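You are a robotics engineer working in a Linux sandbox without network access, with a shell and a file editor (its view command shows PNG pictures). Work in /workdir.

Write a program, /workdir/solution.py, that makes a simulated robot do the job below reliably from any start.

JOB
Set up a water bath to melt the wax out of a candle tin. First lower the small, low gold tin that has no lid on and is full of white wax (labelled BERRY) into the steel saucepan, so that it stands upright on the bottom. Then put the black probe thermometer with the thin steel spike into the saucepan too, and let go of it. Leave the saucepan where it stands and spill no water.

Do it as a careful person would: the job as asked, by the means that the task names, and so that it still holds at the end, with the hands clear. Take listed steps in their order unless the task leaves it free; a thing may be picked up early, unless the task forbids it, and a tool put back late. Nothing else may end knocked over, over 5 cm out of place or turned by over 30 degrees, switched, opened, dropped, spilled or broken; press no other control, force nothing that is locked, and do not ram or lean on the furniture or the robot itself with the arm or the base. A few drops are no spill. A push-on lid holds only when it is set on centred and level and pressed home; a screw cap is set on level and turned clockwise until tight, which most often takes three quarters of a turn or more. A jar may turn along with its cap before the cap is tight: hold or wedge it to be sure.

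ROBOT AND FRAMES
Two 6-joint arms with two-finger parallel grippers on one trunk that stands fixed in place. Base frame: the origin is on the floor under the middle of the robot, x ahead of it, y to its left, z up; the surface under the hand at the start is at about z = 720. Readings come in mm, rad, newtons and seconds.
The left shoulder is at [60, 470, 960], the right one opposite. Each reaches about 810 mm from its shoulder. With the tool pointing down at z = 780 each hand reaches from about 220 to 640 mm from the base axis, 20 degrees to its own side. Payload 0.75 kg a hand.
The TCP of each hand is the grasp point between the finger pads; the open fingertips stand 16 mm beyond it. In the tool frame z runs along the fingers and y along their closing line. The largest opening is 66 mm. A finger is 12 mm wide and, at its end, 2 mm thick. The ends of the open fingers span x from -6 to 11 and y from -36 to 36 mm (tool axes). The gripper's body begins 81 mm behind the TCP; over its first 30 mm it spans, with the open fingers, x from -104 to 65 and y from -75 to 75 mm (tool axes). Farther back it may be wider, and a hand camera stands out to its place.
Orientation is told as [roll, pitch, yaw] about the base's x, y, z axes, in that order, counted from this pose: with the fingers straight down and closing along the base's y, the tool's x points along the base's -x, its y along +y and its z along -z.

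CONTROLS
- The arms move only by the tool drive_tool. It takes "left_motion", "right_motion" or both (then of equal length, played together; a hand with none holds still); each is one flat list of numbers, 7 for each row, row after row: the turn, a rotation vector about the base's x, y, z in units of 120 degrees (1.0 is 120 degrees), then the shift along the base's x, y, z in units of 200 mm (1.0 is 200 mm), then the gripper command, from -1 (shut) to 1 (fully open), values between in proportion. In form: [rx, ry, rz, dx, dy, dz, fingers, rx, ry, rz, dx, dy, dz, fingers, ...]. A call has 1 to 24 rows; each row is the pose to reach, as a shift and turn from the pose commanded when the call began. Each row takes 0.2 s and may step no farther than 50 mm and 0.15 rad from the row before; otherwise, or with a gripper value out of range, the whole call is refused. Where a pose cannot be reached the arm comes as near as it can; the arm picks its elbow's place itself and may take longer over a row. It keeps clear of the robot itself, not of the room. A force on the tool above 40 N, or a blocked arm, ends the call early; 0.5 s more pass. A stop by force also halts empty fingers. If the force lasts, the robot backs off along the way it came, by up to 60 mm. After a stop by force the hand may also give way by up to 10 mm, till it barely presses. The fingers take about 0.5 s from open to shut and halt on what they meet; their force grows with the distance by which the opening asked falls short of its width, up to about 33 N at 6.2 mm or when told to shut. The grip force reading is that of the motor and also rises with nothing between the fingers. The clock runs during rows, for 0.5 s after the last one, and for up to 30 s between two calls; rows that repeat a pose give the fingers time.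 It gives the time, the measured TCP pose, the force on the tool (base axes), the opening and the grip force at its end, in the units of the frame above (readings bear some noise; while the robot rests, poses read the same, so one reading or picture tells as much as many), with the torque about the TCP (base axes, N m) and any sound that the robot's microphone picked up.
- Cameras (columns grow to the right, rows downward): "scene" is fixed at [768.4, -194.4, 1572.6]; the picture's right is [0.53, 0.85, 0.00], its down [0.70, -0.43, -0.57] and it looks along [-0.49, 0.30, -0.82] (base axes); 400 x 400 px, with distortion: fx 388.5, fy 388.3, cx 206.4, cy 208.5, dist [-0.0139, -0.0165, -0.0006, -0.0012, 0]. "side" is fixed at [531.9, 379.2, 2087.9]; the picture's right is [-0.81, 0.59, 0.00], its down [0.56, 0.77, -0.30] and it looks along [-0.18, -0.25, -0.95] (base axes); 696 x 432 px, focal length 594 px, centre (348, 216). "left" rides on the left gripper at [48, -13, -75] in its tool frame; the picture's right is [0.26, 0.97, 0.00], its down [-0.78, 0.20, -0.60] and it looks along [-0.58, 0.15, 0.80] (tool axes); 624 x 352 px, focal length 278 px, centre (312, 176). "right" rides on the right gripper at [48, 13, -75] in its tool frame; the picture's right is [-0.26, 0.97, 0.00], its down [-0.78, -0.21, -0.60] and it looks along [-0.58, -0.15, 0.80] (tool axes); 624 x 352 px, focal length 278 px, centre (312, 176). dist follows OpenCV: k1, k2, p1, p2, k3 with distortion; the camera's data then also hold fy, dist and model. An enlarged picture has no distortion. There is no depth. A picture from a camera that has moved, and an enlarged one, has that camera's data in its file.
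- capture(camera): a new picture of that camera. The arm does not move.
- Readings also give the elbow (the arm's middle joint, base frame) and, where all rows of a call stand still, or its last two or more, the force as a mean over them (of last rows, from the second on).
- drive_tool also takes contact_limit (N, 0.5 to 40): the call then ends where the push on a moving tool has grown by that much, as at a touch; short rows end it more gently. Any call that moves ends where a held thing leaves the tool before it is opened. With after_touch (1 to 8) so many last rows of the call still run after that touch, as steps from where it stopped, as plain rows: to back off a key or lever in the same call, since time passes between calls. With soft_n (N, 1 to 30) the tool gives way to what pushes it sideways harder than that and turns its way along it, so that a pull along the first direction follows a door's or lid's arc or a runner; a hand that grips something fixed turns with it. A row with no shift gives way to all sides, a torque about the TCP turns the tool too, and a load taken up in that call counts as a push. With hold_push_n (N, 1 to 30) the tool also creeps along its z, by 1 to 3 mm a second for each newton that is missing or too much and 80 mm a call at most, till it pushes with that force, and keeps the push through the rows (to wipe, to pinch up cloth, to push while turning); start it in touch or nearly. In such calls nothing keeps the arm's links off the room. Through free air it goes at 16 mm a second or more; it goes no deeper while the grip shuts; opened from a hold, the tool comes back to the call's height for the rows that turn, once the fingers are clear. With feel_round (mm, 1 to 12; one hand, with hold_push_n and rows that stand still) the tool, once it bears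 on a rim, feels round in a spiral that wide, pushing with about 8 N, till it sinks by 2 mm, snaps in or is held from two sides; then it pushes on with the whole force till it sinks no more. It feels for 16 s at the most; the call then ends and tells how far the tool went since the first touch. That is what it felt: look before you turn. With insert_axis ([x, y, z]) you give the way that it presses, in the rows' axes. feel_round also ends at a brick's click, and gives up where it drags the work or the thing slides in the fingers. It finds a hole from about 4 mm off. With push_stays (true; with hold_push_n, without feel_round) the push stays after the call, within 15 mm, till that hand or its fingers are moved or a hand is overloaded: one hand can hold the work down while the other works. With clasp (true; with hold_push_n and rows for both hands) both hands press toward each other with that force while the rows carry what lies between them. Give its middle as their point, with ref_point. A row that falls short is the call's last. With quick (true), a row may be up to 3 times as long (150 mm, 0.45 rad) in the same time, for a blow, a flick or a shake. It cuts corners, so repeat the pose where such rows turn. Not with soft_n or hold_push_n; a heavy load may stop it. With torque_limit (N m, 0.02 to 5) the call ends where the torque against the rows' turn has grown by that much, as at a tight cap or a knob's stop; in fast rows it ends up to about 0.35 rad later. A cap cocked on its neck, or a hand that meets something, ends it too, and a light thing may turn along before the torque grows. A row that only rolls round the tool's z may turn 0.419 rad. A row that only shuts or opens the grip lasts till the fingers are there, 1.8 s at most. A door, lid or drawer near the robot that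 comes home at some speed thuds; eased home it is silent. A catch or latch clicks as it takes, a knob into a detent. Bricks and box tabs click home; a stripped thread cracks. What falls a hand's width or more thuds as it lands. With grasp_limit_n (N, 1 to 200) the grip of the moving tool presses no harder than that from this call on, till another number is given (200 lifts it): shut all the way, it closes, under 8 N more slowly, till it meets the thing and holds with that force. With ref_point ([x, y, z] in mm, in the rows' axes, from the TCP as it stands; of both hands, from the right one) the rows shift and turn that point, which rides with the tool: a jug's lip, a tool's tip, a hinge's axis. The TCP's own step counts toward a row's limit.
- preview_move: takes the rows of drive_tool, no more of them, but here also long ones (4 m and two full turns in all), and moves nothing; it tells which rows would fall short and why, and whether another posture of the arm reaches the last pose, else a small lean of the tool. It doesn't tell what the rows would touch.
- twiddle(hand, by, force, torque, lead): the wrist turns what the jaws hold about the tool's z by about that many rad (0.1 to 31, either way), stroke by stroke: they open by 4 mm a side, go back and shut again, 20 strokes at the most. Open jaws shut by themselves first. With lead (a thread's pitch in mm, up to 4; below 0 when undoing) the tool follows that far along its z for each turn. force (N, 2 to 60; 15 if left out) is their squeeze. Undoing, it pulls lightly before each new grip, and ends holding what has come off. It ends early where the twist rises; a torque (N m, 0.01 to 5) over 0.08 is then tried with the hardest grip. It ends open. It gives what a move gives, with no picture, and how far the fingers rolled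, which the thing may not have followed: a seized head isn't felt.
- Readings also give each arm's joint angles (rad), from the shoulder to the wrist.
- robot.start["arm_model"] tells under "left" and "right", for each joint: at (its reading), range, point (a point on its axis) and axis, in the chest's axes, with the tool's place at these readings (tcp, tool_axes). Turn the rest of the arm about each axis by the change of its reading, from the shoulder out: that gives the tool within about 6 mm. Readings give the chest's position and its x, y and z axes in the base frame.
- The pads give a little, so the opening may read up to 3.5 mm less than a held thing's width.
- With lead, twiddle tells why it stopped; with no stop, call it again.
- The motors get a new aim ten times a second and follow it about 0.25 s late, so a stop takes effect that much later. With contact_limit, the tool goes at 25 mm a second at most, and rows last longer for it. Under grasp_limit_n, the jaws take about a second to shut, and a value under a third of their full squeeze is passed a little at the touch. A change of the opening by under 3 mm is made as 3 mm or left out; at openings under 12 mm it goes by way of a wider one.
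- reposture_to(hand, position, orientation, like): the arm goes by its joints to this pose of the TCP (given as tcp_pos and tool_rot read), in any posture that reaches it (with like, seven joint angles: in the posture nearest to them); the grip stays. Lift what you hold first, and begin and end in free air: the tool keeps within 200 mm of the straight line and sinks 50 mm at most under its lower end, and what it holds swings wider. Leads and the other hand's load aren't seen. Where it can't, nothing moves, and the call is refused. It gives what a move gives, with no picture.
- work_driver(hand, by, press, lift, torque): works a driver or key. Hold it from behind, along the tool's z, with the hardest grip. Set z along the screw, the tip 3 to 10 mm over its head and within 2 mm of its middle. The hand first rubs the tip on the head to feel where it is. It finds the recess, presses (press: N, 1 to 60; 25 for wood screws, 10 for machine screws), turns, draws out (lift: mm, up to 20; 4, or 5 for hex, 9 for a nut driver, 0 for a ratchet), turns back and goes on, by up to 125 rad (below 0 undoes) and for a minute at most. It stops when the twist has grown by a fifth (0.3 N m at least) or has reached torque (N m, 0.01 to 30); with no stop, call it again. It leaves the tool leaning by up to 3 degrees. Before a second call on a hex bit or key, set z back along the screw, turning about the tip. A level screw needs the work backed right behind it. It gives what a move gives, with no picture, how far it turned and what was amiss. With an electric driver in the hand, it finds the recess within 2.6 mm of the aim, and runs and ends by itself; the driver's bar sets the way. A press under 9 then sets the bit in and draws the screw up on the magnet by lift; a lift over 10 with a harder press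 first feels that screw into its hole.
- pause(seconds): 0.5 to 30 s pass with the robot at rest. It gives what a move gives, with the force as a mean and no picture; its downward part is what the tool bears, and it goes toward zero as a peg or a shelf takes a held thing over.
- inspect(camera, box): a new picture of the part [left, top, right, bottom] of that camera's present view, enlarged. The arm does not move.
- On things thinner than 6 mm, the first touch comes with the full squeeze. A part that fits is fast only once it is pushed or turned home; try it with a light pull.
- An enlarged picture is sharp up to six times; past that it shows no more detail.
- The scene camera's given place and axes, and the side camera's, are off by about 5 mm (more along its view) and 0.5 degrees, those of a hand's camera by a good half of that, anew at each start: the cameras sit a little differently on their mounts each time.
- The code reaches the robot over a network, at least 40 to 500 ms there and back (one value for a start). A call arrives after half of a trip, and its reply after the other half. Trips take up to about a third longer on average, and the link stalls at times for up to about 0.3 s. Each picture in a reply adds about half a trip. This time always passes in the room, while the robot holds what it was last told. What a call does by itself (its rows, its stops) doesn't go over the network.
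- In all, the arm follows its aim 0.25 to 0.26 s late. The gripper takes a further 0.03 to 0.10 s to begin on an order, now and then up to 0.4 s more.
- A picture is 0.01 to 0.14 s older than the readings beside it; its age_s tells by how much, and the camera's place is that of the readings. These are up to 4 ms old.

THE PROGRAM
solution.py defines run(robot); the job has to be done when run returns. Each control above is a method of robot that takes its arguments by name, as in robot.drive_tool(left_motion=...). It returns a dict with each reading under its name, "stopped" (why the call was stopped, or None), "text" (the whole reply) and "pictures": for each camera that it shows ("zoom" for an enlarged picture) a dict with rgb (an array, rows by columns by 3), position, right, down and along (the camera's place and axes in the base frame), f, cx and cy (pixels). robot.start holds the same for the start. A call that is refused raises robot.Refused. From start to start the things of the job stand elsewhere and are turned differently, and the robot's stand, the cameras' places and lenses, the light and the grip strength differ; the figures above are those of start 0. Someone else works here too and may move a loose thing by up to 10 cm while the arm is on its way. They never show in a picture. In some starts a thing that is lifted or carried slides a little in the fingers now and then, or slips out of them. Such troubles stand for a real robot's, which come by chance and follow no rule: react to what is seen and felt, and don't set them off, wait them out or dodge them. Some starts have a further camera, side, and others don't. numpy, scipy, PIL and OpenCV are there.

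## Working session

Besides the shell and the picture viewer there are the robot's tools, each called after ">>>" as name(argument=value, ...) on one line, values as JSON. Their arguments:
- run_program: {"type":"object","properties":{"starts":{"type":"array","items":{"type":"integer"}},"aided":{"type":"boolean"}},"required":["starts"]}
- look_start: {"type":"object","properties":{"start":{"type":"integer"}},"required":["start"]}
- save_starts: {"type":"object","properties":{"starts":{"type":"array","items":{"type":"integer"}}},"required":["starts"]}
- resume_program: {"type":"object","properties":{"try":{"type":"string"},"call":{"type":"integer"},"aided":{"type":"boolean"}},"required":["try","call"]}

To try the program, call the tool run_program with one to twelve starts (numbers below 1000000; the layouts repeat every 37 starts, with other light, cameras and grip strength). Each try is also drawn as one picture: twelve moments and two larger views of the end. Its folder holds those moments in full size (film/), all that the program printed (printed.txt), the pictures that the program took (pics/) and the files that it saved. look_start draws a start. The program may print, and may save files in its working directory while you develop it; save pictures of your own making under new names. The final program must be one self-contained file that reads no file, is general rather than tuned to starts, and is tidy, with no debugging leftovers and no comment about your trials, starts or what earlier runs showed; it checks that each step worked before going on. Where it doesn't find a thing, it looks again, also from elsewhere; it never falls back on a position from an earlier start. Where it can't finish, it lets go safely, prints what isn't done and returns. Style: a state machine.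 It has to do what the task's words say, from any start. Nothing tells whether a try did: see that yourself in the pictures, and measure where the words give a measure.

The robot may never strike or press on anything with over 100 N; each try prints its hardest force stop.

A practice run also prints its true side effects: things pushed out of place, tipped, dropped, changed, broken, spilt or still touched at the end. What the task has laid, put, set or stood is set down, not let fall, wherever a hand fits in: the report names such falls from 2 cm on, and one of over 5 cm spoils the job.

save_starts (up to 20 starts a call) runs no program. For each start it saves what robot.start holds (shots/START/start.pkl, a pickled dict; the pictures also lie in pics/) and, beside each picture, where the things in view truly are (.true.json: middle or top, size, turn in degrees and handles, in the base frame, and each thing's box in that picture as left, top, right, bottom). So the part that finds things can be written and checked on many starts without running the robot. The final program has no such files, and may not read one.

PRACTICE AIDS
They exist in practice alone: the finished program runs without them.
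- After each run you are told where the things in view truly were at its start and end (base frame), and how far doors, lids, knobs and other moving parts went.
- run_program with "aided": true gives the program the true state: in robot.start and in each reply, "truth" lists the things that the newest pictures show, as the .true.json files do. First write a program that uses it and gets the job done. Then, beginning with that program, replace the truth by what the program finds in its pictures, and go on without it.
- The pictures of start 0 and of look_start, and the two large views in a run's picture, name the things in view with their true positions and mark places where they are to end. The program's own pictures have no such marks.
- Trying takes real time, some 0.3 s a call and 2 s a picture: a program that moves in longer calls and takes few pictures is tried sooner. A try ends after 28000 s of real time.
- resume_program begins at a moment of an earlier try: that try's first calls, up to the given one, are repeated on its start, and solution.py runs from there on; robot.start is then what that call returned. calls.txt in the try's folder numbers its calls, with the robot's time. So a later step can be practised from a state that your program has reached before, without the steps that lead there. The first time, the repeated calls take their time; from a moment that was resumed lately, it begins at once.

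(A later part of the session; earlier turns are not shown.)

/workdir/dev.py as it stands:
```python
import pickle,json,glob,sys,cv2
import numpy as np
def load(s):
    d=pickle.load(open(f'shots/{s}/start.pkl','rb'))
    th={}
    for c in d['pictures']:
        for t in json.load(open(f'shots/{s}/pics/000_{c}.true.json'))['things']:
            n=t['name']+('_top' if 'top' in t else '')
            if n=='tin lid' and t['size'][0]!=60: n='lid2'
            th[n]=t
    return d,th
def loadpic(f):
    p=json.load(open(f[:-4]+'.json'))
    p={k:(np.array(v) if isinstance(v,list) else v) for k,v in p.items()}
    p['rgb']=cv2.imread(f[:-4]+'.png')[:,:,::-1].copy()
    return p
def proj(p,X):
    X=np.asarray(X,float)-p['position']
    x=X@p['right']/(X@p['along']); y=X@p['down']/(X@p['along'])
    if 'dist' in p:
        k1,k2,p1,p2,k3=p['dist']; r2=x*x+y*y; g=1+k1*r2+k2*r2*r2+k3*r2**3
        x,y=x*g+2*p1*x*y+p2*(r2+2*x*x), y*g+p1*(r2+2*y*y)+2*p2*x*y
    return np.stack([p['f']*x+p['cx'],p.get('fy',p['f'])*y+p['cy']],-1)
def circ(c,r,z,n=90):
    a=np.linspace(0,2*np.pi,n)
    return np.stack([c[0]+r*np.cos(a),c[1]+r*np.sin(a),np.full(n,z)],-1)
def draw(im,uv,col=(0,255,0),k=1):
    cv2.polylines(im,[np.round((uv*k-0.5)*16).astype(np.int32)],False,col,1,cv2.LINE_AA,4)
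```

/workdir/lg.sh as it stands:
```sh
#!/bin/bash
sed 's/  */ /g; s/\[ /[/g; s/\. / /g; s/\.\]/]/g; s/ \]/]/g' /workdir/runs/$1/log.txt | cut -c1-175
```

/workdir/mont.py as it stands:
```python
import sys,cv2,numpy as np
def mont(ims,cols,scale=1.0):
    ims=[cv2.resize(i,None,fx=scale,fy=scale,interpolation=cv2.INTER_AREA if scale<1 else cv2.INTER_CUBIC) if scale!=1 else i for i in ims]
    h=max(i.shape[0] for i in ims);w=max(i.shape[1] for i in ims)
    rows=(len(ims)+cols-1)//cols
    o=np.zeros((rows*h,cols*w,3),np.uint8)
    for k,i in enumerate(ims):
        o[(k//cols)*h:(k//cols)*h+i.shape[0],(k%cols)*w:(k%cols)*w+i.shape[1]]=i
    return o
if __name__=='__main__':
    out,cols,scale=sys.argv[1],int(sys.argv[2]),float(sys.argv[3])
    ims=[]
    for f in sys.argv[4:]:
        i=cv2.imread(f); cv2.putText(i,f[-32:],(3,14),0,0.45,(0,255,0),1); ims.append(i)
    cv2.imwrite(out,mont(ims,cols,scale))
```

View /workdir/runs/007_start4/film.png

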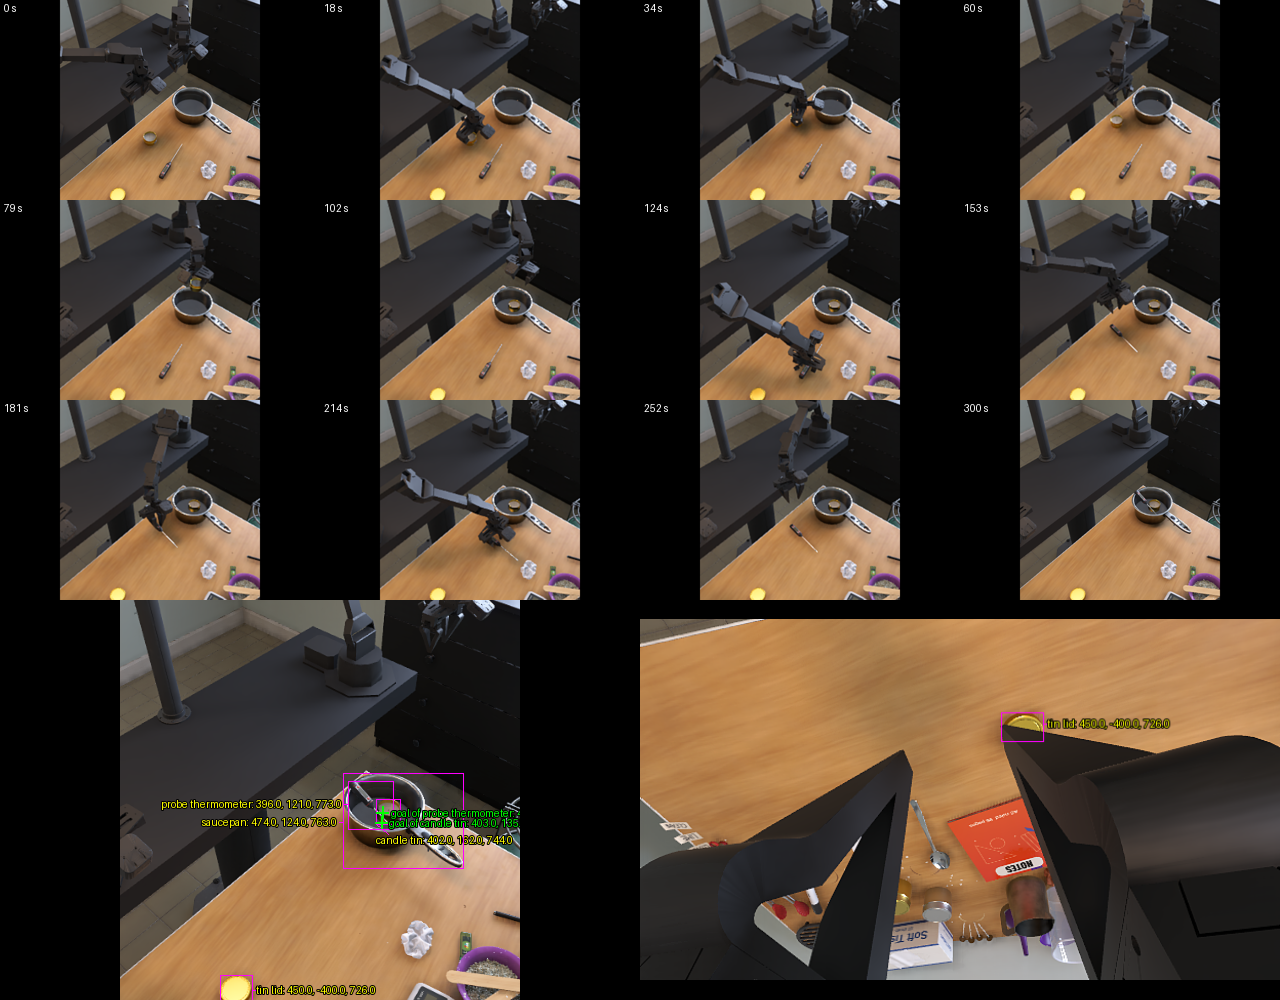

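```bash
cd /workdir && for s in 3 5; do echo "#### $s"; ./lg.sh 007_start$s | awk '/== set_down/{buf=""} {buf=buf"\n"$0} /== check_pan/{print buf; buf=""}' | grep -v "^$" | sed 's/\] \[[^]]*\] got/] got/; s/\] \[[^]]*\] at/] at/' | cut -c1-130 | grep -v "^=="; done; for s in 1 2 3 4 5 6; do echo "#### $s"; ./lg.sh 007_start$s | awk '/== check_pan/{p=1;next} /^==/{p=0} p' | grep fit; done
```

```text
#### 3
 l t80 cmd [1.4 -0.2 -90.5] got [2.2 0 -92] at [405.1 350 757.2] F [5 -1 4] op 56.9 
 fit o026 candl ok sup 0.96 seen 0.74 [403.7 354 731.2] d [0.6 -0.5 -1] n [-1 0.1] yaw -60
 l t82 cmd [-0 -0 -3] got [-0.9 -0.2 -2.3] at [404.2 349.8 754.9] F [0 1 5] op 56.9 
 l t83 cmd [-0 -0 -3] got [0.1 0 -3.1] at [404.3 349.8 751.8] F [-1 1 6] op 56.9 
 l t84 cmd [-0 -0 -3] got [0.2 0.1 -0.7] at [404.5 349.9 751.1] F [0 0 11] op 56.9 
 l t85 cmd [0 0 3.4] got [0.1 0 0] at [404.6 349.9 751.1] F [1 1 5] op 56.9 
 l t86 cmd [0 0 0] got [-1.6 0.6 -0.2] at [403 350.5 750.9] F [0 1 3] op 66.0 
 l t89 cmd [1.5 -7.8 69.6] got [-3.9 -4.6 56.1] at [399.1 345.9 807] F [-2 1 -8] op 66.0 
 l t90 cmd [5.4 -3.2 13.5] got [5.7 -3.5 13.2] at [404.8 342.4 820.2] F [1 0 -8] op 66.0 
 l t176 cmd [-0.2 -2.5 -92.9] got [1.4 -1.9 -92.3] at [384 311.5 814.1] F [4 0 6] op 20.1 
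 fit o046 therm ok sup 0.74 seen 0.98 [373.6 309 798.3] d [-0.1 0.7 -0.1] n [27.1 6.1] yaw 16
 l t177 cmd [-0 -0 -3] got [0.1 -0.1 -3.2] at [384.1 311.4 810.9] F [4 0 5] op 20.1 
 l t178 cmd [-0 -0 -3] got [-0.1 -0.1 -3.4] at [384 311.3 807.5] F [4 -1 5] op 20.1 
 l t179 cmd [-0 -0 -3] got [0.2 -0.2 -2.8] at [384.2 311.1 804.7] F [4 -2 6] op 20.1 
 l t180 cmd [-0 -0 -3] got [-0.2 0.1 -0.6] at [384 311.2 804.1] F [3 1 9] op 20.1 
 l t181 cmd [-0 -0 -3] got [0.8 -0.4 -2.2] at [384.8 310.8 801.9] F [2 2 12] op 20.1 
 l t182 cmd [-0 -0 -3] got [0.8 0 -0.4] at [385.6 310.8 801.5] F [2 1 14] op 20.0 
 l t183 cmd [0 0 4.5] got [0.2 0 -0.1] at [385.8 310.8 801.4] F [4 0 9] op 20.0 
 l t185 cmd [0 0 0] got [-2.2 0.2 -1.5] at [383.6 311 799.9] F [-2 2 5] op 36.0 
 l t187 cmd [22.5 10.3 65.5] got [14.1 10.7 48.8] at [397.7 321.7 848.7] F [-3 0 -8] op 36.0 
 l t188 cmd [8.4 -0.4 16.7] got [9.1 -1 16.3] at [406.8 320.7 865] F [-2 -1 -10] op 36.0 
#### 5
 l t64 cmd [2.6 -0.2 -88.8] got [5.1 0.8 -89.1] at [358.1 177.8 761.6] F [1 1 4] op 56.8 
 l t64 cmd [-2.5 -0.9 0.1] got [-2.8 -0.8 -1.7] at [355.3 177 759.9] F [5 -4 4] op 56.8 
 fit o025 candl ok sup 0.95 seen 0.71 [352.6 180 732.1] d [0.3 -0.2 -0.5] n [-0.8 -0.3] yaw -45
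 l t65 cmd [-0 -0 -3] got [0.1 -0.5 -0.7] at [355.4 176.5 759.2] F [4 -3 4] op 56.9 
 l t66 cmd [-0 -0 -3] got [-0.2 -0.1 -3.1] at [355.2 176.4 756.1] F [1 0 5] op 56.9 
 l t67 cmd [-0 -0 -3] got [0 0 -0.3] at [355.2 176.4 755.8] F [2 0 12] op 56.9 
 l t68 cmd [0 0 3.5] got [0 -0.1 0] at [355.2 176.3 755.8] F [2 0 5] op 56.9 
 l t69 cmd [0 0 0] got [-1.2 0.9 -0.3] at [354 177.2 755.5] F [-4 5 3] op 66.0 
 l t71 cmd [5.1 -5 69.6] got [-1.6 0 50.3] at [352.4 177.2 805.8] F [-2 2 -8] op 66.0 
 l t72 cmd [6.7 -5 19.3] got [6.8 -5.1 18.2] at [359.2 172.1 824] F [0 0 -8] op 66.0 
 l t186 cmd [0.8 -1.1 -99.4] got [2.4 -0.6 -87.6] at [358.9 125.4 828] F [3 -3 5] op 20.2 
 l t187 cmd [-1.6 -0.5 -11.8] got [-4.2 2.8 -15.4] at [354.7 128.2 812.6] F [-13 12 2] op 20.2 
 l t188 cmd [2.3 -4 0.7] got [1.8 -3.8 -0.4] at [356.5 124.4 812.2] F [-13 12 1] op 20.2 
 fit o056 therm ok sup 0.74 seen 0.98 [349.6 117 793.6] d [-0.3 0.6 -0.9] n [19.7 19.3] yaw 44
 l t188 cmd [-0 -0 -3] got [0.6 -0.3 -0.9] at [357.1 124.1 811.3] F [-6 6 4] op 20.2 
 l t189 cmd [-0 -0 -3] got [0.2 -0.8 -1] at [357.3 123.3 810.3] F [-7 9 8] op 20.2 
 l t190 cmd [0 0 3.3] got [0.1 -0.2 -0.2] at [357.4 123.1 810.1] F [-7 8 3] op 20.2 
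 l t192 cmd [0 0 0] got [-0.2 -0.6 -0.1] at [357.2 122.5 810] F [-1 3 4] op 36.1 
 l t193 cmd [6.6 16.2 67.8] got [0.8 16.8 49.3] at [358 139.3 859.3] F [-2 1 -10] op 36.1 
 l t194 cmd [5.8 -0.6 18.5] got [7.4 0.3 18.1] at [365.4 139.6 877.4] F [-2 1 -10] op 36.1 
#### 1
 fit o036 sauce ok sup 0.75 seen 0.67 [450.2 268 722.5] d [-1.1 3.1 2.8] n [0.4 0.3] yaw -0
 fit o036 candl ok sup 0.94 seen 1.00 [433.5 288.6 727.2] d [0.2 0.4 2.1] n [-0.5 1.2] yaw -60
 fit o056 sauce ok sup 0.85 seen 0.67 [446.6 262.9 720.3] d [-2 0 -2.1] n [1.6 -0.6] yaw 0
 fit o056 candl ok sup 0.90 seen 1.00 [429.3 285.8 726.5] d [-3.9 -3.4 -0.7] n [1.2 2] yaw -60
 fit o056 therm NO sup 0.14 seen 1.00 [500.9 293 792.5] d [0 -1 0.2] n [-16.3 -25.8] yaw -136
#### 2
 fit o028 sauce ok sup 0.92 seen 0.67 [387 135 720.7] d [-3.3 1.2 1.8] n [0.9 0.8] yaw -0
 fit o028 candl ok sup 0.92 seen 1.00 [376.2 160.5 725.4] d [-2.9 -1.6 -0.3] n [0.2 0.8] yaw -60
 fit o048 sauce ok sup 0.88 seen 0.66 [391.9 143.8 718.6] d [-1 0.2 -1.8] n [-0.4 -1.1] yaw -0
 fit o048 candl ok sup 0.87 seen 0.99 [378.8 168.5 722] d [2.5 7.5 -3.4] n [0.7 0.5] yaw -60
 fit o048 therm NO sup 0.56 seen 1.00 [438.8 164.4 789.8] d [-1 3 1] n [-24.6 -18.5] yaw -134
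#### 3
 fit o029 sauce ok sup 0.75 seen 0.67 [420.5 335.9 720.7] d [0.3 5.3 3] n [-1 0.2] yaw 0
 fit o029 candl ok sup 0.96 seen 1.00 [403 355 725.7] d [-0.3 1.1 0.6] n [-1 0.3] yaw -60
 fit o049 sauce ok sup 0.66 seen 0.66 [416.2 331.2 719.7] d [-4.2 -2.2 -0.4] n [1 0.4] yaw -0
 fit o049 candl ok sup 0.83 seen 1.00 [399.4 352.3 723.8] d [-3.1 -2.9 -1.9] n [-0 0.2] yaw -60
 fit o049 therm NO sup 0.58 seen 0.95 [374.1 309 789.3] d [-1.5 0.9 3.7] n [29.6 3.3] yaw 16
#### 4
 fit o028 sauce ok sup 0.90 seen 0.68 [403.7 140.4 718.8] d [-2.5 1.6 -1.4] n [-0.4 -1.5] yaw -0
 fit o028 candl ok sup 0.97 seen 1.00 [403.1 165.2 723.2] d [-2.8 6.9 -1] n [-0.1 0.4] yaw -90
 fit o067 sauce ok sup 0.78 seen 0.65 [393.9 133.5 718.3] d [0.5 0.8 -1.7] n [2 -0.6] yaw 0
 fit o067 candl ok sup 0.81 seen 1.00 [394.8 161.1 721.5] d [-8.3 -4.4 -1.8] n [1.2 -1.2] yaw -90
 fit o067 therm NO sup 0.57 seen 0.89 [347.8 117.4 791.2] d [-5.3 -0.6 4.5] n [31.4 8.8] yaw -3
#### 5
 fit o028 sauce ok sup 0.85 seen 0.69 [376.7 162.1 721.4] d [-2.6 0.1 2.7] n [-0.3 0.7] yaw 0
 fit o028 candl ok sup 0.97 seen 1.00 [351.8 179 726.4] d [-0.7 -0.2 -1.6] n [-0.7 0.4] yaw -45
 fit o059 sauce ok sup 0.91 seen 0.69 [367.4 164 718.9] d [-2.4 -0.4 -1.8] n [2.3 -0.6] yaw 0
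 fit o059 candl ok sup 0.99 seen 1.00 [341.5 181.4 725.3] d [-9.9 2.2 -1] n [3.1 -0.8] yaw -45
 fit o059 therm NO sup 0.25 seen 0.87 [346.3 116.6 788.7] d [-4.3 0.9 -2.8] n [32.1 8.1] yaw 44
#### 6
 fit o028 sauce ok sup 0.85 seen 0.66 [413 107.7 719.8] d [-0.7 0.8 -1.7] n [-0.4 0.1] yaw 0
 fit o028 candl ok sup 0.99 seen 1.00 [407.6 131.3 724.3] d [-0.7 1.3 -1.1] n [0.4 0.8] yaw -90
 fit o048 sauce ok sup 0.94 seen 0.64 [405.1 107.7 718.8] d [-0.6 -0.4 -0.9] n [1.7 -0.1] yaw 0
 fit o048 candl ok sup 0.88 seen 1.00 [400.6 132.9 723] d [-7.2 1.2 -1.3] n [1.9 -0.6] yaw -90
 fit o048 therm NO sup 0.63 seen 0.87 [364.7 76.5 793.1] d [-2.5 -2.1 3.6] n [25 24.8] yaw 14
```

```bash
cd /workdir && cat devlib.py | head -50; python3 mont.py v/a.png 2 1.0 runs/007_start1/o056.jpg runs/007_start2/o048.jpg runs/007_start3/o049.jpg runs/007_start4/o067.jpg runs/007_start5/o059.jpg runs/007_start6/o048.jpg
```

```text
import pickle,glob,cv2,numpy as np,time
from dev import load,loadpic
from mont import mont
np.set_printoptions(precision=1,suppress=True,linewidth=170)
src=''.join(open(f).read() for f in sorted(glob.glob('/workdir/src/[a-y]_*.py')))
exec(compile(src,'src','exec'))
def overlay(pic,view,thing,pose,col=(0,255,0),im=None):
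    im=np.ascontiguousarray(pic['rgb'][:,:,::-1]).copy() if im is None else im
    m=thing.edges(pose.local(view.camera.at))
    for u in view.project(pose.points(m[:,:3])):
        if np.all(np.abs(u)<5000): cv2.circle(im,tuple(np.round(u*16).astype(int)),12,col,-1,cv2.LINE_AA,4)
    return im
def truepose(th,thing):
    if thing is Pan: t=th['saucepan_top']; return Pose(np.array([*t['top'][:2],720.]),yawed(t['yaw']*DEG))
    if thing is Tin: t=th['candle tin']; return Pose(np.array([*t['centre'][:2],720.]),np.eye(3))
    t=th['probe thermometer']; R=yawed(t['yaw']*DEG); return Pose(np.array([*t['centre'][:2],720.])-R[:,0]*(96.5-PROBE_GRIP),R)
def tdict(L):
    th={}
    for t in L:
        n=t['name']+('_top' if 'top' in t else '')
        th[n]=t
    return th
```

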